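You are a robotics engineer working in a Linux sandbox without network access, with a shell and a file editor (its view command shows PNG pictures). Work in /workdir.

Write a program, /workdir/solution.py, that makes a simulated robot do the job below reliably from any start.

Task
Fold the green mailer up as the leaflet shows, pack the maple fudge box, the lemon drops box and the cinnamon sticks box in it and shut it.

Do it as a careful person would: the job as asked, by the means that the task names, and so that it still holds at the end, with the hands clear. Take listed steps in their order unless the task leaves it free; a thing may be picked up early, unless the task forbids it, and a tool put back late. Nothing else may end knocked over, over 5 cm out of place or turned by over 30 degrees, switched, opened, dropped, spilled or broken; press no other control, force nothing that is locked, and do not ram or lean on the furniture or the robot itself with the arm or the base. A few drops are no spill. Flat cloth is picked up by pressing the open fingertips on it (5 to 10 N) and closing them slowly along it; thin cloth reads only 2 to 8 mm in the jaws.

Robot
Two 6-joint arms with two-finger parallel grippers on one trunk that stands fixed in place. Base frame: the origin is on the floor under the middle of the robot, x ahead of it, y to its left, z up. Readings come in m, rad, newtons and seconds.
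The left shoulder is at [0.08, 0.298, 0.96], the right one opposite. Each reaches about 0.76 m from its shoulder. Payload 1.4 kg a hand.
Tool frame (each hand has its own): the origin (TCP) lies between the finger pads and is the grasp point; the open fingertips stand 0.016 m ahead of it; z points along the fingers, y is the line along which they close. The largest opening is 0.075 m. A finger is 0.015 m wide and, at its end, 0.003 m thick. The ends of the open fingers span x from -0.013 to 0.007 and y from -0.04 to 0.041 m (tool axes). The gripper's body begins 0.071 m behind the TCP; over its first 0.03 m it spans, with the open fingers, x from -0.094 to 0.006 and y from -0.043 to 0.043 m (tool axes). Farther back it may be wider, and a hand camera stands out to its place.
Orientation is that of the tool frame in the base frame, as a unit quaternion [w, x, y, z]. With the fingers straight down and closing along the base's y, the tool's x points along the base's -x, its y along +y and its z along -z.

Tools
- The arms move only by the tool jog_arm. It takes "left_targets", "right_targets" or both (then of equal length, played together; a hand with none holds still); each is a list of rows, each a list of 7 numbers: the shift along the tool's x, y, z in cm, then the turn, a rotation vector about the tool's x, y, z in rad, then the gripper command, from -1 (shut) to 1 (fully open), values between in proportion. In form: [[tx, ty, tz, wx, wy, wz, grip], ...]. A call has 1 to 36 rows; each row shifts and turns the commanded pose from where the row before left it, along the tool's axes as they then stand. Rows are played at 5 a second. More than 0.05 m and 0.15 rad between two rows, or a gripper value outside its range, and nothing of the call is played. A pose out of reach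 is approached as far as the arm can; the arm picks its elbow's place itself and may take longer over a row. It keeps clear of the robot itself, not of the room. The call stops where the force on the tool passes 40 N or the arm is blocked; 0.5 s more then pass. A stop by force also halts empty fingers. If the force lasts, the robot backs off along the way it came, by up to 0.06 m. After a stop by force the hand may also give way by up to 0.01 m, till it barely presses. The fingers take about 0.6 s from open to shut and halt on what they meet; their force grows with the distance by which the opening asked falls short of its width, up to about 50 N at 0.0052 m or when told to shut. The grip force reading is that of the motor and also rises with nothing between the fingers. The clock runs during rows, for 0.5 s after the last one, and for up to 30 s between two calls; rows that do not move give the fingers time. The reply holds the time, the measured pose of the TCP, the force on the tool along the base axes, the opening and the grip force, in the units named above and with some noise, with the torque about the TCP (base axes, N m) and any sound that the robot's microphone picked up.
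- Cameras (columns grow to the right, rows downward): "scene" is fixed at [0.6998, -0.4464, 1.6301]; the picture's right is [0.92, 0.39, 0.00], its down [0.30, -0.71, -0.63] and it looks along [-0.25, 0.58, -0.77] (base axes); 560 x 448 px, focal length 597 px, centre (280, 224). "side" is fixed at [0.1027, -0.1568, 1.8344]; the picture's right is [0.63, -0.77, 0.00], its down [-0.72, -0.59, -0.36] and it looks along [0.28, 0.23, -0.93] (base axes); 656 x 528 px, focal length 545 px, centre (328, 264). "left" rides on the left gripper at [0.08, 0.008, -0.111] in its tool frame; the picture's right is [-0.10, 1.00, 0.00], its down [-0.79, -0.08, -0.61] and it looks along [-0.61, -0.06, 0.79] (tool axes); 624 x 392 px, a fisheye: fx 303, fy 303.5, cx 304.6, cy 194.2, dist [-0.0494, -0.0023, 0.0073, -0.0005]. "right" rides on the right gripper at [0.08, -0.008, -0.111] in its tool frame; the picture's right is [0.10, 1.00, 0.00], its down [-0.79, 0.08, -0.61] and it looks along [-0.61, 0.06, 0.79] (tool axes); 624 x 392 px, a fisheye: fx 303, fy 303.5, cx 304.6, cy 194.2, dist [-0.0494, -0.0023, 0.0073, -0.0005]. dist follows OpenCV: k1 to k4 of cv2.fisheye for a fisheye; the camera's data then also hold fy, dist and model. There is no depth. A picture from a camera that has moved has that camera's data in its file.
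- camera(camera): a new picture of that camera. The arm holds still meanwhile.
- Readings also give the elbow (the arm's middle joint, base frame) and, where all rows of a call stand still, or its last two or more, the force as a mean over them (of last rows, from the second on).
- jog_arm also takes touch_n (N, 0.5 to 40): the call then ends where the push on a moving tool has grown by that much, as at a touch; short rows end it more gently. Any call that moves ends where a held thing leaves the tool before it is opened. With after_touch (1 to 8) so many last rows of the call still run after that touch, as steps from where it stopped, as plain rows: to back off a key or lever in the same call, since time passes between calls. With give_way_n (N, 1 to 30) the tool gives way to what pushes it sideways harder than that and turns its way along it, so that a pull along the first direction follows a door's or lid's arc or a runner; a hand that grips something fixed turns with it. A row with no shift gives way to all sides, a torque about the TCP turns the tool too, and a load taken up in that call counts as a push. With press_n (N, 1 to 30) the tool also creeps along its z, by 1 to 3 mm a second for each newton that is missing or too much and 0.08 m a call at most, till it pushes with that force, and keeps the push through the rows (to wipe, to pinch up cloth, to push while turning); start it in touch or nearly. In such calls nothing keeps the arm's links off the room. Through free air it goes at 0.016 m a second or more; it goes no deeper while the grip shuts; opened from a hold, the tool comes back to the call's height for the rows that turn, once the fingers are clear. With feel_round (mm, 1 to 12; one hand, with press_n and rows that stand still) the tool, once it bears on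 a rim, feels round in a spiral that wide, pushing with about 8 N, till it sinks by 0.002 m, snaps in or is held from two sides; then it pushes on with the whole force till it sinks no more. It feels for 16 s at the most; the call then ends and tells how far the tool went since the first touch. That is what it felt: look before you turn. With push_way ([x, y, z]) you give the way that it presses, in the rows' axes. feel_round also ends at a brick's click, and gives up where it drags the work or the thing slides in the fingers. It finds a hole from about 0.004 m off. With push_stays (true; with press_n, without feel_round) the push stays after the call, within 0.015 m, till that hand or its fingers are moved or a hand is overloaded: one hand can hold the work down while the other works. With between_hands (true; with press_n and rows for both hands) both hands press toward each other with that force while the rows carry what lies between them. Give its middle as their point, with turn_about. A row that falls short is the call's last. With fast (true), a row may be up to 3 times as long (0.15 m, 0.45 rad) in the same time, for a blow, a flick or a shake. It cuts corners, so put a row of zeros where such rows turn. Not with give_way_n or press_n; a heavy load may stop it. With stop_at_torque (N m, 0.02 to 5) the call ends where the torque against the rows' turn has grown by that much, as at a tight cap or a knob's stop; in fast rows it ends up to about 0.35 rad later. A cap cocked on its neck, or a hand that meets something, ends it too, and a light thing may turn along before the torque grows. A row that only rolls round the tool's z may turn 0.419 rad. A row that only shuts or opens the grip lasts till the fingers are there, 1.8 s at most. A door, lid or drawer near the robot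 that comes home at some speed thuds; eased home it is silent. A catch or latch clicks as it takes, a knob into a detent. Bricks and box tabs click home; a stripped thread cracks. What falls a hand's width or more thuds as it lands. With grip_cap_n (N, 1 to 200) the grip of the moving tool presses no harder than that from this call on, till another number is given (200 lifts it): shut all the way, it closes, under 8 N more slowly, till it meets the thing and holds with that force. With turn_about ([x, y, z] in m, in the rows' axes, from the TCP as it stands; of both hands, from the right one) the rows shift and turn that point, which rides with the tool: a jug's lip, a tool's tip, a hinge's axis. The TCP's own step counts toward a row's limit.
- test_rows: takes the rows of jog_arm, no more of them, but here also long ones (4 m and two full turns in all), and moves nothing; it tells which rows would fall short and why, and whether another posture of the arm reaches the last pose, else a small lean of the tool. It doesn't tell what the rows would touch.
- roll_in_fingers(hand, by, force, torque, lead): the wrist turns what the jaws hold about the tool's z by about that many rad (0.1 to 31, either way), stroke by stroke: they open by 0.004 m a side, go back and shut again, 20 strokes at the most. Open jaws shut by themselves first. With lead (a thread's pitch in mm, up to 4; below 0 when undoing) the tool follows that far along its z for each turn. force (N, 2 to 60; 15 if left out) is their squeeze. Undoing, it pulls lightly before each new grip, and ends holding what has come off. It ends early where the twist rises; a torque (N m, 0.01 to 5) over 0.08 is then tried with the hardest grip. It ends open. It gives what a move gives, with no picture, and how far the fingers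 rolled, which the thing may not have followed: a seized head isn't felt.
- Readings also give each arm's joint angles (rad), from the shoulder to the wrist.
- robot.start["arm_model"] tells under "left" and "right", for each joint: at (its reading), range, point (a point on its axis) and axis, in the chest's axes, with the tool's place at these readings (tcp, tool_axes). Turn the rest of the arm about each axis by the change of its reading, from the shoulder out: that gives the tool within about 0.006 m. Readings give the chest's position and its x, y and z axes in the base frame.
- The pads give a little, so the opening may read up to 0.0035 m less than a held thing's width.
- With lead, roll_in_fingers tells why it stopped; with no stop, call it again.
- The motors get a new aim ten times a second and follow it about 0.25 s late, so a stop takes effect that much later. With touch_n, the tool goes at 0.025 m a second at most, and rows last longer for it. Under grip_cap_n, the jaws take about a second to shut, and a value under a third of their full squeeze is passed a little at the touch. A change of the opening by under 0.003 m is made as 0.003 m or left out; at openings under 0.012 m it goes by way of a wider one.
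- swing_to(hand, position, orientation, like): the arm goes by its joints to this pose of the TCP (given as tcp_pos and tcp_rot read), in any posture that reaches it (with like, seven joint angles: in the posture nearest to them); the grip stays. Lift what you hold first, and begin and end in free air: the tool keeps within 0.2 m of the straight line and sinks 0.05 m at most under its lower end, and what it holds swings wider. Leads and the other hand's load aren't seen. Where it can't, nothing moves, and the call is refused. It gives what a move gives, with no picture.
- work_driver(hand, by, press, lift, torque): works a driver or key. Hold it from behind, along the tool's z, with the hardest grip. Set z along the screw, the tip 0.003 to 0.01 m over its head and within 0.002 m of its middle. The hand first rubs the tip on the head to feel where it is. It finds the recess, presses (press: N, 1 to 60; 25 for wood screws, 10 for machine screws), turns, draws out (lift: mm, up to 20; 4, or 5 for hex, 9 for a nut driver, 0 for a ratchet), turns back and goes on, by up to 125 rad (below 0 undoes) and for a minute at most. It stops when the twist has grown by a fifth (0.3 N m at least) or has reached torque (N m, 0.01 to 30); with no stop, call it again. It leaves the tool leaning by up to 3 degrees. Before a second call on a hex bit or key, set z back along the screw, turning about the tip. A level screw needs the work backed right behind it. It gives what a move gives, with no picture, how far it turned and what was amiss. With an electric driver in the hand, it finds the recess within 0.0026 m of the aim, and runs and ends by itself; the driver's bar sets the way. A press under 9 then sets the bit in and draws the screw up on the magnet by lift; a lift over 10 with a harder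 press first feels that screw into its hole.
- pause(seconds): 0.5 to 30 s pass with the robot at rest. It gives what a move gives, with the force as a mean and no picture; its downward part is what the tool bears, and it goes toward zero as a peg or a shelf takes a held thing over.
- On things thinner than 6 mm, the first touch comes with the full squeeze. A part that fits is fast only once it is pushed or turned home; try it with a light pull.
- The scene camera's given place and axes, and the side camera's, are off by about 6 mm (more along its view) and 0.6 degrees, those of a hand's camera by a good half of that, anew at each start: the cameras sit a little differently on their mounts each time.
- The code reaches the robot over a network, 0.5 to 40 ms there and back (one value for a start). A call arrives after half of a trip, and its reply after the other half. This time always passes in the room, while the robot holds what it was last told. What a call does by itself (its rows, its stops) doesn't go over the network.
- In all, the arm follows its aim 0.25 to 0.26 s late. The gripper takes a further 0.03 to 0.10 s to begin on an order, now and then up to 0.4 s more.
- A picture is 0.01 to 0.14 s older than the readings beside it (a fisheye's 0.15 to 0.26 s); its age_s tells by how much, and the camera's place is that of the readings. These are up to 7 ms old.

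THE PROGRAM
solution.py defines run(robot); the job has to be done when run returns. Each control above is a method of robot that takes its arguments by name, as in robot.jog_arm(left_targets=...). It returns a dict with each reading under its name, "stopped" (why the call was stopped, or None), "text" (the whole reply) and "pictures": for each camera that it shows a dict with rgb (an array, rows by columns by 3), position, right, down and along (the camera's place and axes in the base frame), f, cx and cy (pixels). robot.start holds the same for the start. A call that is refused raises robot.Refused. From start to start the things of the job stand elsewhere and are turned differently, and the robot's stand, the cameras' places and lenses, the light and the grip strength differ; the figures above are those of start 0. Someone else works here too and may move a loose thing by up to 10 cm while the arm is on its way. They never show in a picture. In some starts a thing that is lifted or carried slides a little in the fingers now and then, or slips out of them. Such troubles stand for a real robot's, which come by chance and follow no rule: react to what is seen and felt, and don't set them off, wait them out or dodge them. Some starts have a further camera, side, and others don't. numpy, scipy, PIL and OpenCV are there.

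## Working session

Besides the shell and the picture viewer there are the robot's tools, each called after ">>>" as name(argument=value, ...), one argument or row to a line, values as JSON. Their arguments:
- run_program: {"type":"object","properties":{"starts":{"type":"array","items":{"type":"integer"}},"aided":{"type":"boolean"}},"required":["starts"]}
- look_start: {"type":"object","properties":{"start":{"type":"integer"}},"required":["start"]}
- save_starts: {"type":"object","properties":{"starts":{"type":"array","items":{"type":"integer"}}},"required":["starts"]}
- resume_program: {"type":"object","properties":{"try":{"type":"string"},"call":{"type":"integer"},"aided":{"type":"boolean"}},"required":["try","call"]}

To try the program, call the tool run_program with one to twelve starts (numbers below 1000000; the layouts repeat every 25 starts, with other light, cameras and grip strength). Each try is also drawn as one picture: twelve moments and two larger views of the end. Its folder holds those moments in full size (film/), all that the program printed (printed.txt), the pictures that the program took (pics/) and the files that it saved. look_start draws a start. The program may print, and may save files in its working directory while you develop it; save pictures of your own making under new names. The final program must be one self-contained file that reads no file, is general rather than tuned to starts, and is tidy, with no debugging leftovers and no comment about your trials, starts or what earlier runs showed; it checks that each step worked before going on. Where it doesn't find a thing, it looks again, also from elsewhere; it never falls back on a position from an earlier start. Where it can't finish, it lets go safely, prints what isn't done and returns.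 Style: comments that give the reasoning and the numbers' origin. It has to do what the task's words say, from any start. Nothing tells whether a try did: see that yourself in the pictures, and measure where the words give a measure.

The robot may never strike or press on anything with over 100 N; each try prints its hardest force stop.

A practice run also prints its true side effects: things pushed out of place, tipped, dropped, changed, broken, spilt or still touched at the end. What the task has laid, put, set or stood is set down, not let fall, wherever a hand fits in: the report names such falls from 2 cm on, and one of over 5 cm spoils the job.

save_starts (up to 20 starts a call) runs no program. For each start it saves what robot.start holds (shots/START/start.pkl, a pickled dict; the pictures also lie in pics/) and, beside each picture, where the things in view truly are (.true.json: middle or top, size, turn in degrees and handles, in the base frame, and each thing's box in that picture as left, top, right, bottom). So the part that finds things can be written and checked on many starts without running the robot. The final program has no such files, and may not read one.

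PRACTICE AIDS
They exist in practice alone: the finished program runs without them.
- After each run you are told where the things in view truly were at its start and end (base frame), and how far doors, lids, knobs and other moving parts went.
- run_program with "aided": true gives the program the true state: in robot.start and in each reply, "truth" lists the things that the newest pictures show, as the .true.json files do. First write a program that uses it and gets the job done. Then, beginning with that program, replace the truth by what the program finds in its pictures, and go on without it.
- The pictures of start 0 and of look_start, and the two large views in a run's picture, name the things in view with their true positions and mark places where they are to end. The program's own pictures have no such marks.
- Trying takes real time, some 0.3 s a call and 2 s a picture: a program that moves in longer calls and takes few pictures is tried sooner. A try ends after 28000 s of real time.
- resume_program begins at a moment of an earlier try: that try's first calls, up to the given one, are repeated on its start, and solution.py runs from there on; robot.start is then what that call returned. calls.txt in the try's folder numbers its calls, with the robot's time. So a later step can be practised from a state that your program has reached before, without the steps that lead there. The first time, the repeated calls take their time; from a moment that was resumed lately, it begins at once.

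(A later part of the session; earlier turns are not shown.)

```bash
cd /workdir; cat src/e_plan.py
```

```text
# ---------------------------------------------------------------- planning
# The trunk's plate, the two arm mounts and the mast; test_rows refuses poses within
# about 0.02 m of them.
TRUNK = [((-0.1, -0.42, 0.81), (0.148, 0.42, 0.85)), ((0.01, 0.255, 0.85), (0.105, 0.345, 1.0)),
         ((0.01, -0.345, 0.85), (0.105, -0.255, 1.0)), ((-0.1, -0.05, 0.85), (0.04, 0.05, 1.8))]
ROOMY = 0.012    # more spare room than this is no better


def finger_gap(local, opening):
    """Distance from points in tool axes to the nearer finger, below zero inside it."""
    depth = TIP - local[..., 2]
    out = np.abs(local[..., 1]) - opening / 2
    thick, back = (np.interp(depth, FIN[:, 0] / 1000, FIN[:, k] / 1000) for k in (1, 2))
    return np.max([-depth, depth - 0.085, local[..., 0] - 0.006, 0.72 * (back - local[..., 0]), -out, 0.95 * (out - thick)], 0)


def hand_room(p, R, opening, mailer, touch=()):
    """Spare room (m) between tool poses and the mailer or the table; what is meant to be touched counts as roomy."""
    centres, tips = p[:, None] + HAND_BALLS[:, :3] @ np.swapaxes(R, -1, -2), finger_points(p, R, opening)
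    spare = [(centres[..., 2] - HAND_BALLS[:, 3]).min(-1) - TABLE - 0.004,
             tips[..., 2].min(-1) - TABLE + 0.014 * ('table' in touch)]
    rail = p[:, None] + RAIL_POINTS @ np.swapaxes(R, -1, -2)
    spare.append(rail[..., 2].min(-1) - TABLE - 0.002)
    if mailer is not None:
        spare += [(mailer.gap(centres, PANELS) - HAND_BALLS[:, 3]).min(-1) - 0.002, mailer.gap(rail, PANELS).min(-1)]
        rims = mailer.rims()
        rims = rims[np.all((rims > rail.min((0, 1)) - 0.02) & (rims < rail.max((0, 1)) + 0.02), 1)]
        spare.append(box_gap((rims - p[:, None]) @ R, *RAIL).min(-1, initial=1))
        for names, grace in (([n for n in PANELS if n not in touch], 0), ([n for n in PANELS if n in touch], 0.014)):
            if names:
                rims = mailer.rims(names)
                rims = rims[np.all((rims > tips.min((0, 1)) - 0.02) & (rims < tips.max((0, 1)) + 0.02), 1)]
                spare.append(mailer.gap(tips, names).min(-1) + grace)
                spare.append(finger_gap((rims - p[:, None]) @ R, opening).min(-1, initial=1) + grace)
    return np.min(spare, 0)


class Room:
    """Everything but the mailer that an arm has to keep clear of."""

    def __init__(self):
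        self.blocks = {}    # things on the table: origin, axes, low corner, high corner
        self.edges = []    # of the table: a point, and the way onto the table
        self.cleared = None    # where the flat blank lay at first: nothing else stands there

    def with_mailer(self, mailer):
        """The room with the folded-up tray and each panel of its lid as further blocks."""
        room = copy.copy(self)
        room.blocks = {**self.blocks, 'tray': (mailer.origin, mailer.axes, -TRAY * [1, 1, 0], TRAY)}
        for name in SUBTREE['lid']:
            (R, t), corners = mailer.frames[name], PANELS[name].corners
            room.blocks[name] = t, R, corners.min(0) - 0.004, corners.max(0) + 0.004
        return room

    def without(self, name):
        room = copy.copy(self)
        room.blocks = {key: block for key, block in self.blocks.items() if key != name}
        return room

    def free_spots(self, box):
        """Places on the table where a box can be put aside, the nearest to it first."""
        grid = np.array(list(itertools.product(np.arange(-0.21, 0.22, 0.03), np.arange(-0.12, 0.28, 0.03), [0])))
        spots = np.array([[x, y, yaw * DEG] for x, y, _ in to_room(self.cleared, grid) for yaw in range(-90, 90, 30)])
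        points = to_room(spots[:, None], box.points + TABLE * Z)
        spots = spots[(self.gap(points).min(1) > 0.03) & (self.inland(points).min(1) > 0.02)]
        return spots[np.argsort(np.linalg.norm(spots[:, :2] - box.place[:2], axis=1), kind='stable')]

    def gap(self, points, guard=0.0):
        gaps = [box_gap(points, low, high) - guard for low, high in TRUNK]
        gaps += [box_gap(points, low, high, origin, axes) for origin, axes, low, high in self.blocks.values()]
        return np.min(gaps, 0)

    def inland(self, points):
        """How far points lie from the table's edges."""
        return np.min([(points - point) @ way for point, way in self.edges], 0)

    def fits(self, mailer, places):
        """Spare room (m) of the mailer at each place: off everything else, its floor on the table."""
        own = mailer.placed()
        rims, floor = (to_room(places[:, None], own.rims(names)[::3]) for names in (PANELS, ['floor']))
        return np.minimum(self.gap(rims).min(-1) - 0.008, self.inland(floor).min(-1))

    def clearance(self, hand, q, opening, rest=None, mailer=None, place=np.zeros(3), guard=0.018):
        """Spare room (m) of each joint vector. The mailer counts for the links only: hand_room has the hand."""
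        p, R, _, _ = forward(hand, q)
        centres, radii = arm_balls(hand, q)
        tips = hand_corners(p, R, opening)
        points, size = np.concatenate([centres, tips], -2), np.r_[radii + 0.004, np.zeros(tips.shape[-2])]
        gap = self.gap(points, guard) - size
        gap[..., len(radii) - 2:len(radii)] = 1    # the upper arm stands on its mount
        spare = [0.12 * (joint_room(q) - 0.03), (centres[..., 2] - radii).min(-1) - TABLE - 0.004, gap.min(-1)]
        if rest is not None:
            gaps = cdist(points.reshape(-1, 3), rest[0]) - rest[1]
            spare.append((gaps.min(-1).reshape(gap.shape) - size).min(-1) - 0.018)
        if mailer is not None:
            links = slice(len(HAND_BALLS), None)
            local = (centres[:, links] - (place * [1, 1, 0])[..., None, :]) @ axes_of(place)
            spare.append((mailer.gap(local, PANELS) - radii[links]).min(-1) - 0.006)
        return np.min(spare, 0)


def arm_bulk(hand, q, opening):
    """An arm as an obstacle for the other one."""
    centres, radii = arm_balls(hand, q)
    p, R, _, _ = forward(hand, q)
    fins = np.array([[x, s * (opening * 500 + y), z] for s in (1, -1)
                     for x, y, z in ((-2, 2, 8), (-6, 4, -10), (-8, 6, -30), (-30, 6, -30), (-8, 10, -55), (-45, 10, -55), (-80, 10, -60))])
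    return np.vstack([centres, p + fins @ R.T / 1000]), np.r_[radii, [0.008, 0.012, 0.015, 0.015, 0.018, 0.018, 0.018] * 2]


def apart(a, b):
    """The gap between two sets of balls."""
    return (cdist(a[0], b[0]) - a[1][:, None] - b[1]).min()


def spread(along, most, rolls=24, step=10):
    """Tool orientations whose fingers point within so many degrees of a direction."""
    first = tool_axes(along, np.cross(along, [0.6, 0.48, 0.64]))
    out = []
    for lean in np.arange(0, most + 1, step) * DEG:
        for way in np.linspace(0, 2 * np.pi, max(1, round(2 * np.pi * np.sin(lean) / (step * DEG))), endpoint=False):
            out.append(first @ turn(lean * np.array([np.cos(way), np.sin(way), 0])))
    spins = np.array([turn(2 * np.pi * k / rolls * Z) for k in range(rolls)])
    return (np.array(out)[:, None] @ spins).reshape(-1, 3, 3)


def family(close, leans, tilts, along=-Z):
    """Orientations that close along a direction, either way round: leant about it, then tilted toward it."""
    side = unit(np.cross(close, along))
    return np.array([turn(side * tilt * DEG) @ turn(close * lean * DEG) @ tool_axes(along, way * close)
                     for way in (1, -1) for lean in leans for tilt in tilts])


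def axes_of(place):
    c, s = np.cos(place[..., 2, None]), np.sin(place[..., 2, None])
    return np.stack([c * X + s * Y, c * Y - s * X, Z + 0 * c], -1)


def to_room(place, p, R=None):
    """From the frame of something that stands at x, y and yaw to the base frame."""
    place = np.asarray(place, float)
    axes = axes_of(place)
    p = (axes @ p[..., None])[..., 0] + place * [1, 1, 0]
    return p if R is None else (p, axes @ R)


class Step:
    """One waypoint of a stroke: where a point of the tool is to be, for an orientation yet to be chosen.

    A tool point's y counts in half openings, so that it rides on a finger. With against, the
    fingers stand back from the point as far as their shape needs to just touch that panel.
    """

    def __init__(self, point, opening, mailer, touch=(), against=None, swing=np.eye(3),
                 force=0 * Z, torque=0 * Z, shut=False, back=0.0, aside=0 * Z):
        self.point, self.opening, self.mailer, self.touch, self.against = point, opening, mailer, touch, against
        self.swing, self.force, self.torque, self.shut, self.back, self.aside = swing, force, torque, shut, back, aside

    def but(self, **changes):
        return Step(**{**vars(self), **changes})

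    def pose(self, R, tip):
        R = self.swing @ R
        p = self.point - (R @ (tip * [1, self.opening / 2, 1])[..., None])[..., 0]
        if self.against is None:
            return p - self.back * R[..., 2] + self.aside, R
        panel, axes, origin = self.against
        away = unit(np.maximum(-axes[:, 2], [-1, -1, 0]) + 1e-6 * axes @ panel.way)
        walls, limits = np.vstack([panel.normals, -Z]), np.r_[panel.limits, CARD / 2]
        rate, shift = walls @ (away @ axes) + 1e-9, 0
        for side in (1, -1) if self.opening < 0.005 else (tip[..., 1, None, None],):
            points = p[..., None, :] + (FINGER_EDGES + self.opening / 2 * Y) * (X + side * Y + Z) @ np.swapaxes(R, -1, -2)
            ends = (limits - (points - origin) @ axes @ walls.T) / rate
            leave, enter = ends[..., rate > 0].min(-1), ends[..., rate < 0].max(-1, initial=-1)
            shift = np.maximum(shift, np.where(enter < leave, leave, 0).max(-1))
        return p + shift[..., None] * away - self.back * R[..., 2] + self.aside, R


class Job:
    """A stroke in the mailer's own frame, with those hand orientations that fit the mailer's shape."""

    def __init__(self, steps, options, tips, cost=0, tip_first=()):
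        tips, cost = np.broadcast_to(tips, (len(options), 3)), cost + np.zeros(len(options))
        for step in tip_first:    # here the fingertip itself should push, not the finger's side
            p, R = step.pose(options, tips)
            cost = cost + 0.5 * np.linalg.norm(p + (R @ (tips * [1, step.opening / 2, 1])[..., None])[..., 0] - step.point, axis=1)
        alive, spare = np.flatnonzero(cost < 0.012), np.full(len(options), ROOMY)
        for step in steps[::-1]:
            if len(alive):
                spare[alive] = np.minimum(spare[alive], hand_room(*step.pose(options[alive], tips[alive]), step.opening, step.mailer, step.touch))
                alive = alive[spare[alive] > 0]
        self.kept, self.offered = alive, len(options)
        self.steps, self.options, self.tips, self.cost, self.spare = steps, options[alive], tips[alive], cost[alive], spare[alive]
        self.poses = [step.pose(self.options, self.tips) for step in steps]

    def swept(self):
        """Points 0.02 m apart on the way of the card's moving edges."""
        rims = np.array([step.mailer.rims() if step.mailer else np.zeros((0, 3)) for step in self.steps])
        rims = rims[:, np.linalg.norm(rims - rims[0], axis=2).max(0) > 0.01]
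        points = np.linspace(rims[:-1], rims[1:], 4).reshape(-1, 3)
        return points[np.unique(np.round(points / 0.02), axis=0, return_index=True)[1]]

    def rank(self, room, hand, places, rest=None):
        """For each place of the mailer and each orientation: the spare room less the cost, or -1 where it does not fit."""
        shape = places.shape[:-1] + self.spare.shape
        at, k = (index.ravel() for index in np.indices((places.size // 3, len(self.spare))))
        places, spare, score = places.reshape(-1, 3)[at], self.spare[k], np.full(len(k), -1.0)
        alive = np.arange(len(k))
        for thorough, (step, (p, R)) in itertools.product((False, True), list(zip(self.steps, self.poses))):
            if len(alive):
                q = inverse(hand, *to_room(places[alive], p[k[alive]], R[k[alive]]))
                left = 0.12 * (joint_room(q) - 0.03)
                if thorough:    # a push is asked for as a pose beyond the true one, and the trunk's guard goes by that
                    left = room.clearance(hand, q, step.opening, rest, step.mailer, places[alive], 0.033 if step.force.any() else 0.02)
                if step.force.any():    # fingers press only where the table is
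                    for side in (-0.5, 0.5):
                        tip = step.point + side * step.opening * R[k[alive], :, 1] * (self.tips[k[alive], 1:2] == 0)
                        left = np.minimum(left, room.inland(to_room(places[alive], tip)) - 0.008)
                spare[alive] = np.minimum(spare[alive], left)
                alive = alive[spare[alive] > 0]
        _, first, same = np.unique(at[alive], return_index=True, return_inverse=True)
        alive = alive[room.gap(to_room(places[alive[first], None], self.swept)).min(-1, initial=1)[same] > 0.004]
        score[alive] = spare[alive] - self.cost[k[alive]]
        return score.reshape(shape)


def offered_ranks(job, room, hand, places):
    """A job's ranks in the order of the orientations that it was offered."""
    score = np.full(places.shape[:-1] + (job.offered,), -1.0)
    score[..., job.kept] = job.rank(room, hand, places)
    return score


class Stroke:
    """A job, with the hand and the orientation chosen for it."""

    def __init__(self, job, hand, k, score, place):
        self.job, self.hand, self.score, self.place = job, hand, score, place
        self.steps, self.R, self.tip = job.steps, job.options[k], job.tips[k]
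        self.shift = np.zeros(3)    # corrects for where the arm was found to be

    def pose(self, step):
        return to_room(self.place, *step.pose(self.R, self.tip))

    def joints(self, step):
        return inverse(self.hand, *self.pose(step))

    def bulk(self):
        """What the other arm has to keep clear of meanwhile."""
        card = to_room(self.place, self.job.swept)
        parts = [arm_bulk(self.hand, self.joints(step), step.opening) for step in self.steps] + [(card, np.full(len(card), -0.012))]
        return np.vstack([centres for centres, _ in parts]), np.concatenate([radii for _, radii in parts])


def best_strokes(room, jobs, hand, place, rest=None, count=1):
    found = []
    for job in jobs:
        score = job.rank(room, hand, place, rest)
        found += [Stroke(job, hand, k, score[k], place) for k in np.argsort(-score)[:count] if score[k] > -1]
    return sorted(found, key=lambda stroke: -stroke.score)[:count]


def best_pair(room, jobs, holds, place, hands=HANDS, tries=4):
    """The best stroke for a working hand and, if holds are given, for the hand that holds the mailer meanwhile."""
    best = (-1, None, None)
    for hand in hands:
        for work in best_strokes(room, jobs, hand, place, None, tries if holds else 1):
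            if work.score <= best[0]:
                break
            for hold in best_strokes(room, holds, other(hand), place, work.bulk()) if holds else [None]:
                score = min(work.score, hold.score if hold else 1)
                if score > best[0]:
                    best = score, work, hold
    return best


PARK = {'left': np.array([0.9, -0.25, 1.65, 1.3, 0, 0]), 'right': np.array([-0.9, -0.25, 1.65, 1.3, 0, 0])}


def route(room, hand, start, goal, opening, mailer, rest, load=None):
    """A way between two postures through free air, as joint vectors; by other postures where the straight one is blocked."""
    def leg(a, b, step=0.05):
        n = max(1, int(np.ceil(np.abs((b - a) * [1.2, 1.2, 1, 0.8, 0.8, 0.6]).max() / step)))
        return a + (b - a) * np.arange(1, n + 1)[:, None] / n

    def spare(q):
        p, R, _, _ = forward(hand, q)
        gaps = [room.clearance(hand, q, opening, rest, mailer), hand_room(p, R, opening, mailer)]
        if load is not None:
            points = p[:, None] + load @ np.swapaxes(R, -1, -2)
            gaps += [gap.min(-1) - 0.005 for gap in (room.gap(points), mailer.gap(points, PANELS), points[..., 2] - TABLE)]
        return np.min(gaps, 0)
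    ends = spare(np.array([start, goal]))

    def clear(a, b):
        q = leg(a, b, 0.03)
        # near its two ends a way may be as tight as they are
        need = np.minimum(0.018, np.min([e - 0.003 + 0.04 * np.abs(q - x).max(1) for e, x in zip(ends, (start, goal))], 0))
        return np.all(spare(q[::5]) > need[::5]) and np.all(spare(q) > need)
    if clear(start, goal):
        return leg(start, goal, 0.075)
    rng = np.random.default_rng(0)
    trees = [{(): start}, {(): goal}]
    for k in range(1500):
        grow, meet = trees[k % 2], trees[1 - k % 2]
        base = start + (goal - start) * rng.uniform(-0.1, 1.1)
        lift = np.array([0, -1, -0.1, 0.5, 0, 0]) * rng.uniform(0, 0.9)
        q = np.clip(base + lift + rng.normal(0, min(0.5, 0.12 + k / 500), 6), Q_LOW + 0.2, Q_HIGH - 0.2)
        key = min(grow, key=lambda n: np.abs(grow[n] - q).sum())
        q = grow[key] + (q - grow[key]) * min(1, rng.uniform(0.3, 1.5) / np.abs(q - grow[key]).max())
        if not clear(grow[key], q):
            continue
        key += (k,)
        grow[key] = q
        near = min(meet, key=lambda n: np.abs(meet[n] - q).sum())
        if clear(q, meet[near]):
            way = [grow[key[:i]] for i in range(len(key) + 1)] + [meet[near[:i]] for i in range(len(near), -1, -1)]
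            way, short = way[::-1] if k % 2 else way, [start]
            while len(way) > 1:
                way = way[next(i for i in range(len(way) - 1, 0, -1) if i == 1 or clear(way[0], way[i])):]
                short.append(way[0])
            return np.vstack([leg(a, b, 0.075) for a, b in zip(short, short[1:])])
    raise Failed(f'no free way for the {hand} arm')
```

```bash
cd /workdir; cat src/b_move.py; cat src/dbg.py
```

```text
# ------------------------------------------------------------------ motion
# Each joint stops short of its aim by a dead band (friction over stiffness), so the
# aim is led by that much in the way the joint moves. A wanted push F is asked for as
# the joint deflection J'F / stiffness, which presses without dragging the tip along.
DEAD_BAND = np.array([7.5, 4, 9.6, 11.5, 12, 11.4]) / 1000    # measured by moving to and fro; it grows
DEAD_BAND_RISE = np.array([0, 53, 20, 66, 200, 0]) / 1000    # by this for each metre of the hand's lever on a joint
PLAY = np.array([2, 0, 0, 6, 6, 9]) / 1000    # a link trails its motor by this much more
SAG = np.array([0, 0.002, 0.005, 0, 0, 0])
STIFFNESS = np.array([80, 80, 80, 10, 10, 10.])
TRIM = np.array([3, 4, 3, 1.8, 1.5, 1.0]) / STIFFNESS    # torques for about 8 N at the fingertips
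FULL_OPEN = 0.075
NO_FORCE = np.zeros(6)    # force, and torque about the TCP


def between(a, b, step, angle, least=1):
    """Poses after a, up to b, along the straight line."""
    w = turn_of(a[1].T @ b[1])
    n = int(max(least, np.ceil(np.linalg.norm(b[0] - a[0]) / step), np.ceil(np.linalg.norm(w) / angle)))
    return [(a[0] + (b[0] - a[0]) * k / n, a[1] @ turn(w * k / n)) for k in range(1, n + 1)]


def most_press(hand, q):
    """The hardest downward push at a posture: an arm that is 0.1 m short of its aim counts as blocked."""
    J = jacobian(hand, q)[:3]
    return 0.075 / np.linalg.norm(J @ (J[2] / STIFFNESS))


def camera_pose(picture):
    axes = np.array([picture[k] for k in ('right', 'down', 'along')]).T
    return np.array(picture['position']), Rotation.from_matrix(axes).as_matrix()


class Arm:
    """What one arm was last told, and what it was meant to do by that."""

    def __init__(self, hand, reading):
        self.hand, self.opening = hand, FULL_OPEN
        self.lost = False    # a row fell short, so the robot's commanded pose may not be the one sent
        self.carried = None    # points of the box in its jaws, in tool axes
        self.error = np.zeros(6)    # true joint angles less those read
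        self.read(reading)
        self.restart()
        if hand in reading.get('pictures', ()):
            (p, R), (eye, axes) = self.pose_read, camera_pose(reading['pictures'][hand])
            self.seat = R.T @ (eye - p), R.T @ axes    # of the hand's camera

    def read(self, reading):
        w, x, y, z = reading[self.hand + '_tcp_rot']
        self.pose_read = (np.array(reading[self.hand + '_tcp_pos']), Rotation.from_quat([x, y, z, w]).as_matrix())
        self.q_read = inverse(self.hand, *self.pose_read)
        self.width = reading[self.hand + '_grip_width']
        self.load = np.array(reading[self.hand + '_contact_force'])

    def restart(self):
        """At the start and after a stop, the robot counts rows from where the tool stands."""
        self.sent, self.aim = self.pose_read, self.q_read
        self.lead, self.trim, self.force = np.zeros(6), np.zeros(6), NO_FORCE
        self.wanted = self.pose()

    def slack(self):
        return PLAY * self.lead

    def joints(self):
        return self.q_read + self.error - self.slack()

    def pose(self):
        return forward(self.hand, self.joints())[:2]

    def correct(self, gain=0.8, most=1.0):
        """Adds what the joints fell short by to their aim: called often, this stiffens the arm up to a limit."""
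        miss = inverse(self.hand, *self.wanted) - self.joints()
        miss[np.abs(miss) < [0.001, 0.001, 0.0015, 0.003, 0.003, 0.006]] = 0    # under 0.5 mm at the fingertips
        limit = TRIM * [most, most, most, 1, 1, 1]    # a wrist that is asked for more counts as blocked
        self.trim = np.clip(self.trim + gain * miss, -limit, limit)
        self.lead += 0.5 * np.abs(np.sign(miss)) * (np.sign(miss) - self.lead)    # half the way only, so as not to overshoot

    def rows(self, p, R, opening, force):
        """The jog rows that bring the tool to a true pose, pushing with a force."""
        q = inverse(self.hand, p, R) - self.error
        aim = q + jacobian(self.hand, q).T @ force / STIFFNESS
        _, axes, at, about = forward(self.hand, q)
        band = DEAD_BAND + DEAD_BAND_RISE * np.abs(np.cross(about, at[4] + 0.04 * axes[:, 2] - at)[:, 2])
        self.lead = np.clip(self.lead + 3 * (aim - self.aim) / band, -1, 1)
        self.aim, self.wanted, self.opening, self.force = aim, (p, R), opening, force
        goal = forward(self.hand, np.clip(aim + self.trim + band * self.lead + self.slack() - SAG, Q_LOW, Q_HIGH))[:2]
        rows = []
        for p1, R1 in between(self.sent, goal, 0.049, 0.149):
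            p0, R0 = self.sent
            rows.append([*(100 * R0.T @ (p1 - p0)).tolist(), *turn_of(R0.T @ R1).tolist(),
                         float(np.clip(2 * opening / FULL_OPEN - 1, -1, 1))])
            self.sent = p1, R1
        return rows

    def line(self, p=None, R=None, opening=None, force=NO_FORCE, step=0.03, least=1, start=None, evenly=False):
        """Waypoints along a straight line, with the force changing evenly."""
        p0, R0, open0, f0 = start or (*self.wanted, self.opening, self.force)
        poses = between((p0, R0), (p0 if p is None else p, R0 if R is None else R), step, 0.1, least)
        opening = open0 if opening is None else opening
        shares = np.arange(1, len(poses) + 1) / len(poses)
        return [(*pose, open0 + (opening - open0) * (k if evenly else 1), f0 + (force - f0) * k) for k, pose in zip(shares, poses)]


class Body:
    def __init__(self, robot):
        self.robot, self.reply, self.clicks, self.stopped = robot, robot.start, 0, None
        self.arms = {hand: Arm(hand, robot.start) for hand in HANDS}

    def call(self, control, **arguments):
        self.reply = getattr(self.robot, control)(**arguments)
        self.clicks += str(self.reply.get('heard')).count('click')
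        for arm in self.arms.values():
            arm.read(self.reply)
        return self.reply

    def wait(self, seconds):
        self.call('pause', seconds=seconds)

    def play(self, paths, **options):
        """Plays waypoints of one or both hands; the shorter list waits at its end."""
        n, self.stopped = max(map(len, paths.values())), None
        rows = {hand: [] for hand in paths}
        for k in range(n):
            new = {hand: self.arms[hand].rows(*path[min(k, len(path) - 1)]) for hand, path in paths.items()}
            for hand, r in new.items():
                rows[hand] += r + [[0.0] * 6 + r[-1][6:]] * (max(map(len, new.values())) - len(r))
        for k in range(0, max(map(len, rows.values())), 36):
            self.call('jog_arm', **{hand + '_targets': r[k:k + 36] for hand, r in rows.items()}, **options)
            for hand in paths:
                self.arms[hand].lost |= any(key.startswith(hand + ' hand out of reach') for key in self.reply)
                for key in self.reply:
                    if key.startswith(hand + ' hand out of reach'): print(key[:10], key[58:], self.reply[key])
            for hand in paths:
                a = self.arms[hand]; e = np.linalg.norm(a.sent[0] - a.pose_read[0]); dq = inverse(hand, *a.sent) - a.q_read
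                if k + 36 >= len(rows[hand]) and (e > 0.075 or self.reply['stopped']): print('  lag', hand, round(e * 1000), dq.round(2))
            if self.reply['stopped']:
                print('Stopped:', self.reply['stopped'][:70])
                reason = self.reply['stopped']
                self.resume([hand for hand in HANDS if hand not in paths])
                self.stopped = reason
                return False
            if any(self.arms[hand].lost for hand in paths):
                for hand in paths:
                    if self.arms[hand].lost:
                        self.recover(hand)
                return False
        return True

    def resume(self, resting):
        """A stop takes the push off both arms; a resting hand that held the mailer down presses again."""
        pushes = {hand: (*arm.wanted, arm.opening, arm.force) for hand, arm in self.arms.items() if hand in resting and arm.force.any()}
        for arm in self.arms.values():
            arm.restart()
        for hand, push in pushes.items():
            any(self.move(hand, *push, least=3) for _ in range(3))

    def recover(self, hand):
        """Makes the commanded pose a known one again, by swinging to where the tool is."""
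        arm = self.arms[hand]
        try:
            self.call('swing_to', hand=hand, position=self.reply[hand + '_tcp_pos'], orientation=self.reply[hand + '_tcp_rot'],
                      like=self.reply[hand + '_joint angles'])
        except self.robot.Refused as e:
            print('refused', e)
            return
        arm.restart()
        arm.lost = False

    def move(self, hand, p=None, R=None, opening=None, force=NO_FORCE, step=0.03, least=1, **options):
        return self.play({hand: self.arms[hand].line(p, R, opening, np.asarray(force, float), step, least)}, **options)

    def picture(self, camera):
        return self.robot.camera(camera=camera)['pictures'][camera]

import pickle
np.set_printoptions(precision=3, suppress=True, linewidth=200, formatter={'float':lambda v:f'{v:.4g}' if abs(v)>1e-4 else '0'})
LOG=[]; PREV={}
class Spy:
    def __init__(s,robot): s.robot=robot; s.start=robot.start; s.Refused=robot.Refused; s.last=robot.start; s.truth={}; s.note(robot.start); s.n=0; s.keys=set()
    def note(s,r):
        for t in r.get('truth') or []: s.truth[t['name']]=t
    def __getattr__(s,k):
        f=getattr(s.robot,k)
        def g(**kw):
            r=f(**kw); s.note(r); s.n+=1
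            for a in r:
                if a not in s.start and a not in s.keys and a not in('taken','left_mean force','right_mean force') and not any(x in a for x in('allow a turn','stopped in','out of reach','stops so far')): say('  KEY',s.n,a[:60],str(r[a])[:80]); s.keys.update([a] if 'mean' in a or a in('stopped','text') else [])
            if 'left_tcp_pos' in r: s.last={a:b for a,b in r.items() if a not in('pictures','truth','text')}
            LOG.append(dict(call=k,n=s.n,kw=kw if k=='camera' else None,r=s.last,truth=dict(s.truth),fresh=[t['name'] for t in r.get('truth') or []],pic=r['pictures'][kw['camera']] if k=='camera' else None,text=r.get('text','')[-300:] if k!='camera' else ''))
            return r
        return g
    def ang(s): return {k[13:]:t['now'] for k,t in s.truth.items() if 'now' in t and abs(t['now'])>0.3}
    def frame(s):
        m=s.truth['green mailer']; return np.array([*m['centre'][:2],0.75]),turn([0,0,m['yaw']*DEG])
def savelog(): pickle.dump(LOG,open('log.pkl','wb'))
def tname(n):
    s={'L':'left ','R':'right '}.get(n[-1],''); n=n[:-2] if s else n
    return 'green mailer '+s+{'front':'front wall','back':'back wall','tuck':'tuck flap','wing':'lid wing','outer':'outer wall','top':'wall top','inner':'inner wall'}.get(n,n)
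def true_mailer(tr,fresh=None):
    m=tr['green mailer']; st=np.zeros(6+len(CREASES)); st[:2]=m['centre'][:2]; st[5]=m['yaw']*DEG
    for n in CREASES:
        if tname(n) in tr: st[INDEX[n]]=tr[tname(n)]['now']*DEG
    if fresh:
        ax=turn(st[5]*Z); get=lambda n,k:np.array(tr[tname(n)][k]); has=lambda n:tname(n) in fresh
        def el(n,sg):
            a=ax.T@get(n,'axis')*(-SIDES[n[-1]]); a=a*sg; return np.arctan2(a[2],a[1]*sg)
        for wall,sg in(('back',1),('front',-1)):
            for sd in 'LR':
                if not has(wall) and has(f'{wall} ear {sd}'): st[INDEX[wall]]=el(f'{wall} ear {sd}',sg)
        if not(has('back') or has('back ear L') or has('back ear R')) and has('lid'):
            a=ax.T@(get('lid','pivot')-[*st[:2],TABLE+.0015]); st[INDEX['back']]=np.arctan2(a[2],a[1]-.0566)
        for sd in 'LR':
            if not has('lid') and has('wing '+sd): st[INDEX['lid']]=(el('wing '+sd,1)+1)%(2*np.pi)-1-st[INDEX['back']]
        for n in ('front','back','lid'):
            if not has(n): tr[tname(n)]={**tr.get(tname(n),{}),'now':round(st[INDEX[n]]/DEG,1)}
        M=Mailer(st); A=[];B=[]
        for n in CREASES:
            if tname(n) in fresh:
                P=PANELS[n]; R,t=M.frames[n]; v=t+R@(P.crease+P.axis*dot(P.middle-P.crease,P.axis))
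                if n[:-2] in('outer','top','inner') or n in('front','back','lid','tuck'): A.append(v[:2]-st[:2]); B.append(np.array(tr[tname(n)]['pivot'][:2])-st[:2])
        if A:
            A=np.array(A);B=np.array(B); st[5]+=np.sum(A[:,0]*B[:,1]-A[:,1]*B[:,0])/(np.sum(A*A)+0.004)
    return Mailer(st)
def tm(robot): return true_mailer(robot.truth,LOG[-1]['fresh'] if LOG else [t['name'] for t in robot.start.get('truth') or []])
def angs(robot):
    t=tm(robot); fr=LOG[-1]['fresh'] if LOG else []; ab=lambda n:n.replace('front ear ','fe').replace('back ear ','be').replace(' ','')
    ch=[n for n in CREASES if abs(t.angle(n)-PREV.get(n,0))>1.5]; PREV.update({n:t.angle(n) for n in ch})
    return ' '.join(f"{ab(n)}{'=' if tname(n) in fr else '~'}{t.angle(n):.0f}" for n in ch)+(f" TILT{robot.truth['green mailer']['tilt']}" if robot.truth['green mailer']['tilt']>1 else '')
def cmp(w,tag=''):
    t=tm(w.robot); m=w.mailer; fr=LOG[-1]['fresh']
    print(tag,'n',w.robot.n,'pose err',((m.state[:2]-t.state[:2])*1000).round(1),round((m.yaw-t.yaw)/DEG,1),{n:(round(t.angle(n),1),round(m.angle(n),1)) for n in CREASES if tname(n) in fr and abs(m.angle(n)-t.angle(n))>1.5})
def sync(w,pose=True):
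    t=tm(w.robot)
    fr=LOG[-1]['fresh'] if LOG else [x['name'] for x in w.robot.start.get('truth') or []]
    for n in CREASES: w.eyes.expect({n:t.angle(n)},0.5 if tname(n) in fr else 4)
    if pose:
        for k,s in ((0,0.0007),(1,0.0007),(5,0.003)): w.eyes.reset(k,t.state[k],s)
def loc(w,p): m=w.mailer; return (m.axes.T@(p-m.origin)*1000).round(1)
NOTES=[]
def say(*a):
    NOTES.append(' '.join(map(str,a)))
_print=print
def print(*a,**k):
    say(*a)
    if str(a[0]).startswith(('While','FAILED','Trace','calls','Not','The')): _print(*a,**k)
def _note(w,tag,stroke,step):
    A=w.arms[stroke.hand]; ax=turn(stroke.place[2]*Z); extra=[]
    if 'green mailer' in w.robot.truth:
        t=tm(w.robot); m=w.mailer; extra=[angs(w.robot),*(['moved',mv.round(0)] if np.abs(mv:=np.r_[loc(w,t.origin)[:2],(t.yaw-m.yaw)/DEG]).max()>1.5 else [])]
    say(f'  {w.robot.n} {tag}: off',(-ax.T@w.miss(stroke,step)*1000).round(0),*(['rot',ro.round(0)] if np.abs(ro:=ax.T@turn_of(A.pose()[1]@stroke.pose(step)[1].T)/DEG).max()>2.5 else []),*(['w',round(A.width*1000,1)] if A.width>0.0005 else []),'F',(ax.T@A.load).round(0),*(['Ft',ft.round(0)] if np.abs(ft:=ax.T@np.linalg.solve(jacobian(stroke.hand,A.q_read).T,A.trim*STIFFNESS)[:3]).max()>2.5 else []),*extra)
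Worker.note=_note
_views=Worker.views
def _v(w,cameras):
    V=_views(w,cameras); import sys
    for v,l in zip(V,LOG[-len(V):]):
        l['ctx']=dict(by=[sys._getframe(k).f_code.co_name for k in (1,2,3)],arms={h:dict(a.__dict__) for h,a in w.arms.items()},state=w.eyes.state.copy(),spread=w.eyes.spread.astype(np.float32),held=w.holder and w.holder.hand,info=getattr(w,'info',None))
    return V
Worker.views=_v
def true_box(tr,n):
    b=Box(n); t=tr[n+' box']; b.place=np.array([*t['centre'][:2],t['yaw']*DEG]); b.bottom=t['centre'][2]-0.008; return b
def snap(w,*c):
    for n in c or ('scene',): w.picture(n)
def ckpt(w,name,**extra):
    d=dict(arms={h:dict(a.__dict__) for h,a in w.arms.items()},eyes={k:v for k,v in w.eyes.__dict__.items() if k!='arms'},room=dict(w.room.__dict__),truth=w.robot.truth,n=w.robot.n,extra=extra,
           boxes=[dict(b.__dict__) for b in w.boxes],holder=w.holder and saveS(w.holder),w={k:v for k,v in w.__dict__.items() if k not in('robot','arms','eyes','room','reply','seen','boxes','holder')})
    pickle.dump(d,open(f'ck_{name}.pkl','wb')); say('CKPT',name,'call',w.robot.n,'clock',w.reply.get('clock'),'wall',round(time.time()-T0))
CK=None; T0=time.time()
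def restore(w):
    import base64
    d=pickle.loads(base64.b64decode(CK))
    for h,a in w.arms.items(): a.__dict__.update(d['arms'][h])
    for b,x in zip(w.boxes,d['boxes']): b.__dict__.update(x)
    w.eyes.__dict__.update(d['eyes']); w.room.__dict__.update(d['room']); w.__dict__.update(d['w']); w.robot.truth={**d['truth'],**w.robot.truth}; w.robot.n=d['n']; w.holder=d['holder'] and loadS(d['holder']); shim(w)
    return d['extra']
def run(robot):
    robot=Spy(robot); w=Packer(robot)
    try: main(w)
    except Failed as e: print('FAILED',e)
    except Exception:
        import traceback; print(traceback.format_exc())
    finally: print('calls',robot.n,'wall',round(time.time()-T0),'cpu',round(time.process_time())); savelog(); open('notes.txt','w').write('\n'.join(NOTES)+'\n')
def whole(w,until=None):
    T=[('survey',w.survey),('calib',w.calibrate)]
    for s,folds in (('F',FRONT),('A',WALLS),('B',RIGHT_SIDE),('C',None),('D',LID)):
        if folds:
            T+=[(s,lambda f=folds:w.make_room_for(f))]+[(f'{s}{k}',lambda f=f,l=folds[k+1:]:w.make(f,l)) for k,f in enumerate(folds)]+[(s+'r',w.release)]
        else: T+=[(s,lambda:w.relocate(packing_places,w.boxes))]+[(f'C{k}',lambda k=k:w.pack(w.boxes[k],k)) for k in range(3)]
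    T+=[('end',lambda:[w.park(h) for h in HANDS])]
    at=restore(w)['at'] if CK else 'survey'
    for name,f in T[[n for n,_ in T].index(at):]:
        ckpt(w,name,at=name)
        if name==until: break
        f()
def saveS(S):
    return dict(hand=S.hand,R=S.R,tip=S.tip,shift=S.shift,place=S.place,score=S.score,steps=[{**vars(s),'mailer':s.mailer.state,'against':None} for s in S.steps])
def loadS(d):
    S=Stroke.__new__(Stroke); S.__dict__.update(d); S.steps=[Step(**{**s,'mailer':Mailer(s['mailer'])}) for s in d['steps']]; return S
VERBOSE=False
def need(ok):
    if not ok: raise Failed('need')
def shim(w):
    if not w.room.edges and hasattr(w.room,'edge'): w.room.edges=[w.room.edge]
    if 'board' in w.room.blocks:
        for b in w.boxes:
            if b.place is not None and not b.packed: w.put(b,b.place)
```

```bash
cd /workdir; for s in 26 48 33 45; do echo == $s; awk '/CKPT C /,0' runs/063_start$s/notes.txt | grep -v "^   *[0-9]* arc" | cut -c1-170 | head -42; done; cat src/f_things.py | sed -n 1,200p
```

```text
== 26
CKPT C call 631 clock 874.7 wall 863
relocate [('left', 0.339, 0.123, -48)]
   look 635 left 1  [-4 1 0] [5 -4 -1] 
  641 hold: off [2 -1 -1] w 2.4 F [0 4 2]  moved [-4 -4 2]
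  642 slid: off [0 -3 0] w 2.4 F [-5 0 1]  moved [35 -46 45]
   649 see0 451/545 [] [3 -7 -1]  | 
CKPT C0 call 649 clock 924.0 wall 917
--- maple fudge right 3 True
     aim 0.76 [-6.3 -13.7] -1.7
  656 touch: off [1 5 -8] w 75.0 F [1 1 4] Ft [4 10 1]  moved [-8 3 1]
  658 shut: off [-1 -2 4] w 51.6 F [-1 -3 1] Ft [4 11 1]  moved [-8 3 1]
   look 663 right 1 NO MATCH [0 0 0] [3 -7 -1] 
   look 665 right 3  [1 0 -4] [3 -7 -1] 
  673 down: off [-1 -1 0] w 51.6 F [0 -2 7]  moved [-7 3 1]
   locate maple fudge 0.03 1.92
     681 maple fudge True true [-5.1 2 3] 182 tilt 0 err [1 -2]
CKPT C1 call 681 clock 976.9 wall 951
--- lemon drops left 2 False
     aim 0.21 [-19.1 29.3] 88.9
While packing the lemon drops box: it is not where it was.
   690 see0 278/396 [] [3 -7 -1]  | 
   locate lemon drops 0.03 2.62
     695 lemon drops False true [326.4 72.7 16] 2 tilt 0 err [3 -13]
--- lemon drops left 3 False
     aim 0.23 [-20.5 11.9] -89.8
While packing the lemon drops box: it is not where it was.
   702 see0 278/408 [] [3 -7 -1]  | 
   locate lemon drops 0.03 2.6
     707 lemon drops False true [326.2 72.9 16] 2 tilt 0 err [3 -13]
--- lemon drops left 2 False
     aim 0.28 [-33.1 26.8] 90.0
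While packing the lemon drops box: it is not where it was.
   714 see0 282/410 [] [3 -7 -1]  | 
   locate lemon drops 0.03 2.61
     719 lemon drops False true [326.3 72.7 16] 2 tilt 0 err [3 -13]
--- lemon drops left 3 False
     aim 0.25 [-37.1 24.5] 89.0
While packing the lemon drops box: it is not where it was.
   726 see0 281/396 [] [3 -7 -1]  | 
   locate lemon drops 0.03 2.53
     731 lemon drops False true [326.3 72.6 16] 2 tilt 0 err [3 -13]
--- lemon drops left 2 False
== 48
CKPT C call 658 clock 889.2 wall 903
relocate [('left', 0.354, 0.117, -40)]
   look 662 left 1  [-1 -1 -1] [2 -4 -1] 
  667 hold: off [2 -3 0] w 2.4 F [0 4 3]  moved [-4 -2 2]
  668 slid: off [1 -4 0] w 2.4 F [-5 0 1]  moved [77 -11 45]
   675 see0 395/455 [] [0 -5 -1]  | lid=-33
CKPT C0 call 675 clock 940.3 wall 959
--- maple fudge right 4 True
     aim 0.91 [-5 -13.1] -2.0
  683 touch: off [2 5 -9] w 74.8 F [-1 -4 7] Ft [6 15 2]  moved [-3 4 1]
  689 shut: off [-1 1 -6] w 51.6 F [2 4 2] Ft [3 8 2]  moved [-3 4 1]
   look 694 right 1 NO MATCH [0 0 0] [0 -5 -1] 
   look 696 right 3  [1 0 -1] [0 -5 -1] 
  706 down: off [1 -3 -5] w 51.6 F [-1 -3 5] Ft [0 -7 3]  moved [-3 4 1]
   locate maple fudge 0.03 1.62
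     714 maple fudge True true [2.2 -0.9 3] 182 tilt 0 err [-4 -5]
CKPT C1 call 714 clock 997.6 wall 1001
--- lemon drops left -1 True
     aim 0.24 [-12.4 -5.7] 88.2
While packing the lemon drops box: it is not where it was.
   723 see0 330/469 [] [0 -5 -1]  | 
   locate lemon drops 0.03 2.0
     728 lemon drops False true [316.3 18.8 16] -6 tilt 0 err [-2 -14]
--- lemon drops left -2 True
     aim 0.24 [-13.9 25.6] -87.0
While packing the lemon drops box: it is not where it was.
   735 see0 287/430 [] [0 -5 -1]  | 
   locate lemon drops 0.03 2.58
     740 lemon drops False true [316.3 19.7 16] -6 tilt 0 err [-4 -10]
--- lemon drops left -1 True
     aim 0.22 [-11.2 7.4] 89.2
While packing the lemon drops box: it is not where it was.
   747 see0 269/429 [] [0 -5 -1]  | 
   locate lemon drops 0.03 0.95
     753 lemon drops False true [316.4 19.7 16] -6 tilt 0 err [-6 -14]
--- lemon drops left -0 True
     aim 0.2 [-19.8 2.3] -15.1
While packing the lemon drops box: it is not where it was.
   761 see0 288/431 [] [0 -5 -1]  | 
   locate lemon drops 0.03 0.87
     767 lemon drops False true [316.3 20.1 16] -6 tilt 0 err [-6 -16]
--- lemon drops left -2 True
== 33
CKPT C call 967 clock 1219.2 wall 1204
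relocate [('left', 0.346, 0.217, -64)]
   look 971 left 1  [1 -2 0] [-2 -2 -1] 
  977 hold: off [-1 -1 -2] w 2.3 F [3 2 3] Ft [-2 -6 0] topL=75 moved [-3 4 2]
  978 slid: off [-4 -3 -4] w 2.3 F [-4 -1 -1] Ft [-4 -4 0]  moved [-4 -2 23]
   985 see0 541/603 [] [-1 -3 -1]  | 
CKPT C0 call 985 clock 1265.7 wall 1246
--- maple fudge right 5 False
     aim 0.21 [-4.9 27.5] 79.1
While packing the maple fudge box: it is not where it was.
   992 see0 314/364 [] [-1 -3 -1]  | 
   locate maple fudge 0.03 0.6
     997 maple fudge False true [388.9 62.5 16] 17 tilt 0 err [-5 -4]
--- maple fudge right 5 False
     aim 0.17 [17.1 15.2] -1.4
While packing the maple fudge box: it is not where it was.
   1004 see0 319/369 [] [-1 -3 -1]  | 
   locate maple fudge 0.03 1.49
     1009 maple fudge False true [389 62 16] 17 tilt 0 err [-9 -4]
--- maple fudge right 5 False
     aim 0.15 [31.7 14] -1.5
While packing the maple fudge box: it is not where it was.
   1016 see0 320/370 [] [-1 -3 -1]  | 
   locate maple fudge 0.03 1.53
     1021 maple fudge False true [389.1 62.3 16] 17 tilt 0 err [-7 -8]
--- maple fudge right 5 False
     aim 0.15 [-19.2 15] 87.9
While packing the maple fudge box: it is not where it was.
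   1028 see0 310/366 [] [-1 -3 -1]  | 
   locate maple fudge 0.03 1.56
     1033 maple fudge False true [389.1 62.1 16] 17 tilt 0 err [-5 -6]
--- maple fudge right 5 False
     aim 0.19 [-28 15.9] 88.8
While packing the maple fudge box: it is not where it was.
   1040 see0 314/371 [] [-2 -3 -1]  | 
   locate maple fudge 0.03 1.56
     1045 maple fudge False true [388.9 62.2 16] 17 tilt 0 err [-7 -8]
--- maple fudge right 5 False
     aim 0.17 [36.7 14.8] -1.6
While packing the maple fudge box: it is not where it was.
   1052 see0 317/370 [] [-2 -3 -1]  | 
   locate maple fudge 0.03 1.56
== 45
CKPT C call 669 clock 932.1 wall 930
relocate [('right', 0.308, 0.124, -41)]
   look 673 right 1  [-2 -4 -1] [-14 5 1] 
  678 hold: off [1 1 -1] w 2.2 F [-3 0 4]  moved [5 16 -1]
  679 slid: off [1 2 -1] w 2.2 F [-2 7 -1]  moved [-1 -22 42]
   686 see0 433/471 [] [-12 2 1]  | lid=-34
CKPT C0 call 686 clock 985.9 wall 991
--- maple fudge right 4 True
     aim 0.52 [-1.2 7.2] 1.2
  692 touch: off [2 0 -6] w 75.0 F [-3 -4 8]  moved [10 6 -1]
  695 shut: off [1 0 1] w 51.6 F [-6 -8 0]  moved [10 6 -1]
   look 700 right 1 NO MATCH [0 0 0] [-12 2 1] 
   look 702 right 3  [-1 0 0] [-12 2 1] 
  712 down: off [1 1 5] w 51.6 F [1 -3 7] Ft [-6 21 2]  moved [10 6 -1]
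   locate maple fudge 0.03 2.51
     720 maple fudge True true [16.5 1.7 3] 179 tilt 0 err [-15 8]
CKPT C1 call 720 clock 1038.5 wall 1028
--- lemon drops right 6 True
     aim 0.61 [-6.7 6.5] 0.5
  729 touch: off [-3 -5 -4] w 74.8 F [3 9 4] Ft [-11 -29 -2]  moved [10 6 -1]
  735 shut: off [0 -1 -3] w 53.4 F [4 10 0] Ft [25 68 6]  moved [10 6 -1]
   look 739 right 1 NO MATCH [0 0 0] [-12 2 1] 
   look 741 right 3  [0 -1 0] [-12 2 1] 
  747 down: off [-1 -1 -3] w 53.0 F [0 -1 6] Ft [-3 16 1]  moved [10 6 -1]
   locate lemon drops 0.03 2.61
     755 lemon drops True true [6.8 4 19] 1 tilt 0 err [-15 4]
CKPT C2 call 755 clock 1080.7 wall 1060
--- cinnamon sticks left 4 True
     aim 0.11 [-52 50.2] 7.3
While packing the cinnamon sticks box: it is not where it was.
   764 see0 286/424 [] [-12 2 1]  | 
   locate cinnamon sticks 0.03 2.7
     769 cinnamon sticks False true [353.4 81.1 16] -4 tilt 0 err [-5 7]
--- cinnamon sticks left 4 True
     aim 0.15 [-48.7 48.7] 11.9
While packing the cinnamon sticks box: it is not where it was.
   776 see0 297/427 [] [-12 3 1]  | 
   locate cinnamon sticks 0.03 2.61
     781 cinnamon sticks False true [353.5 81.3 16] -4 tilt 0 err [-5 7]
--- cinnamon sticks left 4 True
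     aim 0.22 [2.2 32] 37.0
While packing the cinnamon sticks box: it is not where it was.


# ------------------------------------------------- finding things on the table
def sweep(views, images, model, weights, centre, reach, cell, yaws):
    """Lays a model's points at every place of a grid, and sums the images' weighted values there. Gives the best sum and its place."""
    n, m = int(reach / cell), int(np.linalg.norm(model[:, :2], axis=1).max() / cell) + 1
    grid = centre[:2] + cell * np.mgrid[-n - m:n + m + 1, -n - m:n + m + 1].transpose(1, 2, 0)
    heights, level = np.unique(np.round(model[:, 2] / cell) * cell if np.ptp(model[:, 2]) > 0.02 else model[:, 2], return_inverse=True)
    layers = [sum(view.values(image, np.dstack([grid, np.full(grid.shape[:2], z)])) for view, image in zip(views, images)) for z in heights]
    best = -np.inf, None
    for yaw in yaws:
        cells = m + np.round(model @ turn(yaw * Z).T / cell).astype(int)
        sums = sum(w * layers[k][i:i + 2 * n + 1, j:j + 2 * n + 1] for w, k, (i, j, _) in zip(weights, level, cells))
        i, j = np.unravel_index(sums.argmax(), sums.shape)
        if sums[i, j] > best[0]:
            best = sums[i, j], np.r_[grid[m + i, m + j], yaw]
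    return best


def search(views, images, model, weights, centre, reach, cell, yaws):
    _, place = sweep(views, images, model, weights, centre, reach, cell, yaws)
    return sweep(views, images, model, weights, place, 1.5 * cell, cell / 3, place[2] + (yaws[1] - yaws[0]) * np.linspace(-1, 1, 9))


def contrast(inside, outside):
    """A model that scores 1 for each view in which an image is 1 at some points and -1 at others."""
    return np.vstack([inside, outside]), np.r_[np.full(len(inside), 0.5 / len(inside)), np.full(len(outside), -0.5 / len(outside))]


def outline(length, width, z, step=0.01):
    """Points round a rectangle, and the way outward at each."""
    parts = [(np.c_[np.linspace(-a, a, 2 + int(2 * a / step)), np.full(2 + int(2 * a / step), b)][1:-1] @ turn(k * np.pi / 2 * Z)[:2], k)
             for k, (a, b) in enumerate([(length / 2, width / 2), (width / 2, length / 2)] * 2)]
    return np.vstack([p for p, _ in parts]) + z * Z, np.vstack([0 * p + turn(k * np.pi / 2 * Z)[1] for p, k in parts])


def find_mailer(views, mailer, reach, yaws):
    """Wherever it stands, all of the card must look green."""
    own = mailer.placed()
    model = np.vstack([(0.85 * panel.corners + 0.15 * panel.middle) @ own.frames[name][0].T + own.frames[name][1] for name, panel in PANELS.items()])
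    images = [np.clip((view.green - 0.15) / 0.1, -1, 1) for view in views]
    weights = np.full(len(model), 1 / len(model))
    if not own.state[6:].round(1).any():    # round a flat blank, nothing is green
        ring = np.unique(np.round((RIM[::3, 2:5] + 0.025 * RIM[::3, 8:11]) / 0.01), axis=0) * 0.01 + TABLE * Z
        model, weights = contrast(model, ring[own.gap(ring, PANELS) > 0.015])
    return search(views, images, model, weights, mailer.place, reach, 0.012, yaws)


# The leaflet is 0.42 by 0.3 m and leans back on a stand. It is known by its three rows of green drawings.
LEAFLET_LEAN = turn(-29.3 * DEG * X)


def leaflet_block(place):
    return np.r_[place[:2], TABLE], axes_of(place) @ LEAFLET_LEAN, np.array([-0.222, -0.008, 0]), np.array([0.222, 0.12, 0.31])


def find_leaflet(views, mailer):
    drawings = [[x + dx, 0, z] for x in (-137, -3, 133) for z in (48, 134, 217) for dx in (-12, 12)]
    paper = [[x, 0, z] for x in (-200, -70, 65, 200) for z in (48, 134, 217)] + [[x, 0, 275] for x in (-137, -3, 133)]
    model = contrast(*(np.array(points) / 1000 @ LEAFLET_LEAN.T + TABLE * Z for points in (drawings, paper)))
    images = [np.where(view.green > 0.08, 1 - view.covered(mailer), -1.0 * (np.abs(view.tint) < 0.13)) for view in views]
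    return search(views, images, *model, mailer.place, 0.55, 0.015, np.arange(-180, 180, 6) * DEG)


BOARD = (0.15, 0.26, 0.016)    # that the boxes lie on
ON_BOARD = TABLE + BOARD[2]


def find_board(views, near):
    """It is lighter than the table."""
    images = [np.clip(4 * np.log((view.light + 10) / 135), -1.5, 1.5) for view in views]
    rim, out = outline(*BOARD[:2], ON_BOARD)
    return search(views, images, *contrast(rim - 0.006 * out, rim + 0.008 * out), near, 0.13, 0.006, np.arange(0, 180, 4) * DEG)


def find_table_edges(views, mailer, yaw, width=1.05):
    """The table's front, left and right edge, each as a point and the way onto the table."""
    images = [view.like(0.25 + 0.17j, 0.15) for view in views]    # its dark wood
    right, back, _ = turn(yaw * Z).T

    def sharpness(feet, way, along, first, last):
        lines = feet[:, None] + np.linspace(first, last, 50)[:, None] * along
        return sum(np.mean(view.values(image, lines + 0.008 * way) - view.values(image, lines - 0.008 * way), 1) / 2 for view, image in zip(views, images))
    depths = ((mailer.rims() - mailer.origin) @ back).min() - np.arange(0, 0.12, 0.003)
    scores = sharpness(mailer.origin + depths[:, None] * back, back, right, -0.3, 0.4)
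    depth = depths[scores.argmax() if scores.max() > 0.25 else 0]    # where no edge shows, the table may end right at the blank
    middles = mailer.origin + np.arange(-0.28, 0.28, 0.003)[:, None] * right
    middle = middles[np.argmax(sum(sharpness(middles - width / 2 * way, way, back, depth, depth + 0.55) for way in (right, -right)))]
    return [(mailer.origin + depth * back, back), *((middle - (width / 2 - 0.02) * way, way) for way in (right, -right))]


def box_image(view, box):
    """The boxes' colours are fuller than any wood's (0.65 against 0.4), and their hues tell them apart."""
    full = (view.tint.real + view.tint.imag - 0.54) / 0.13
    return np.minimum(full, 5 - np.abs(np.angle(view.tint) / DEG - box.hue) / 4).clip(-1, 1)


def find_box(views, box, near, reach, bottoms):
    """By its colour, which must end at its outline. Gives score, place and the height that it lies at."""
    images = [cv2.morphologyEx(box_image(view, box), cv2.MORPH_CLOSE, np.ones((5, 5))) for view in views]    # closes the lettering
    inside = np.array(list(itertools.product(np.linspace(-0.9, 0.9, 11), np.linspace(-0.8, 0.8, 5), [0]))) * box.half
    model, weights = contrast(inside, outline(box.length + 0.018, box.width + 0.018, 0)[0])
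    return max(((*search(views, images, model + (z + 0.7 * BOX_HEIGHT) * Z, weights, near, reach, 0.006, np.arange(0, 180, 8) * DEG), z)
                for z in bottoms), key=lambda found: found[0])


def fit_box(views, box, place, bottom):
    """Moves the box's outline onto the edge of its colour. Gives the contrast there, the place and the height."""
    images, (rim, out) = [box_image(view, box) for view in views], outline(box.length, box.width, 0, 0.005)

    def blur(x, gap):
        points, ways = to_room(x[:3] / [1, 1, 0.05], rim + x[3] * Z), out @ turn(x[2] / 0.05 * Z).T
        total = 0
        for view, image in zip(views, images):
            edge = points + BOX_HEIGHT * Z * (dot(ways, view.eye - points) < 0)[:, None]    # a side that shows has the same colour
            total += 0.5 * np.mean(view.shows(edge) * (view.sample(image, view.project(edge + gap * ways)) - view.sample(image, view.project(edge - gap * ways))))
        return total
    x = np.r_[place * [1, 1, 0.05], bottom]
    for gap in (0.006, 0.003, 0.0015):
        x = minimize(blur, x, (gap,), 'Nelder-Mead', options={'initial_simplex': x + gap * np.vstack([np.eye(4), -np.ones(4) / 4]), 'xatol': 1e-4}).x
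    return -blur(x, 0.003), x[:3] / [1, 1, 0.05], x[3]
```

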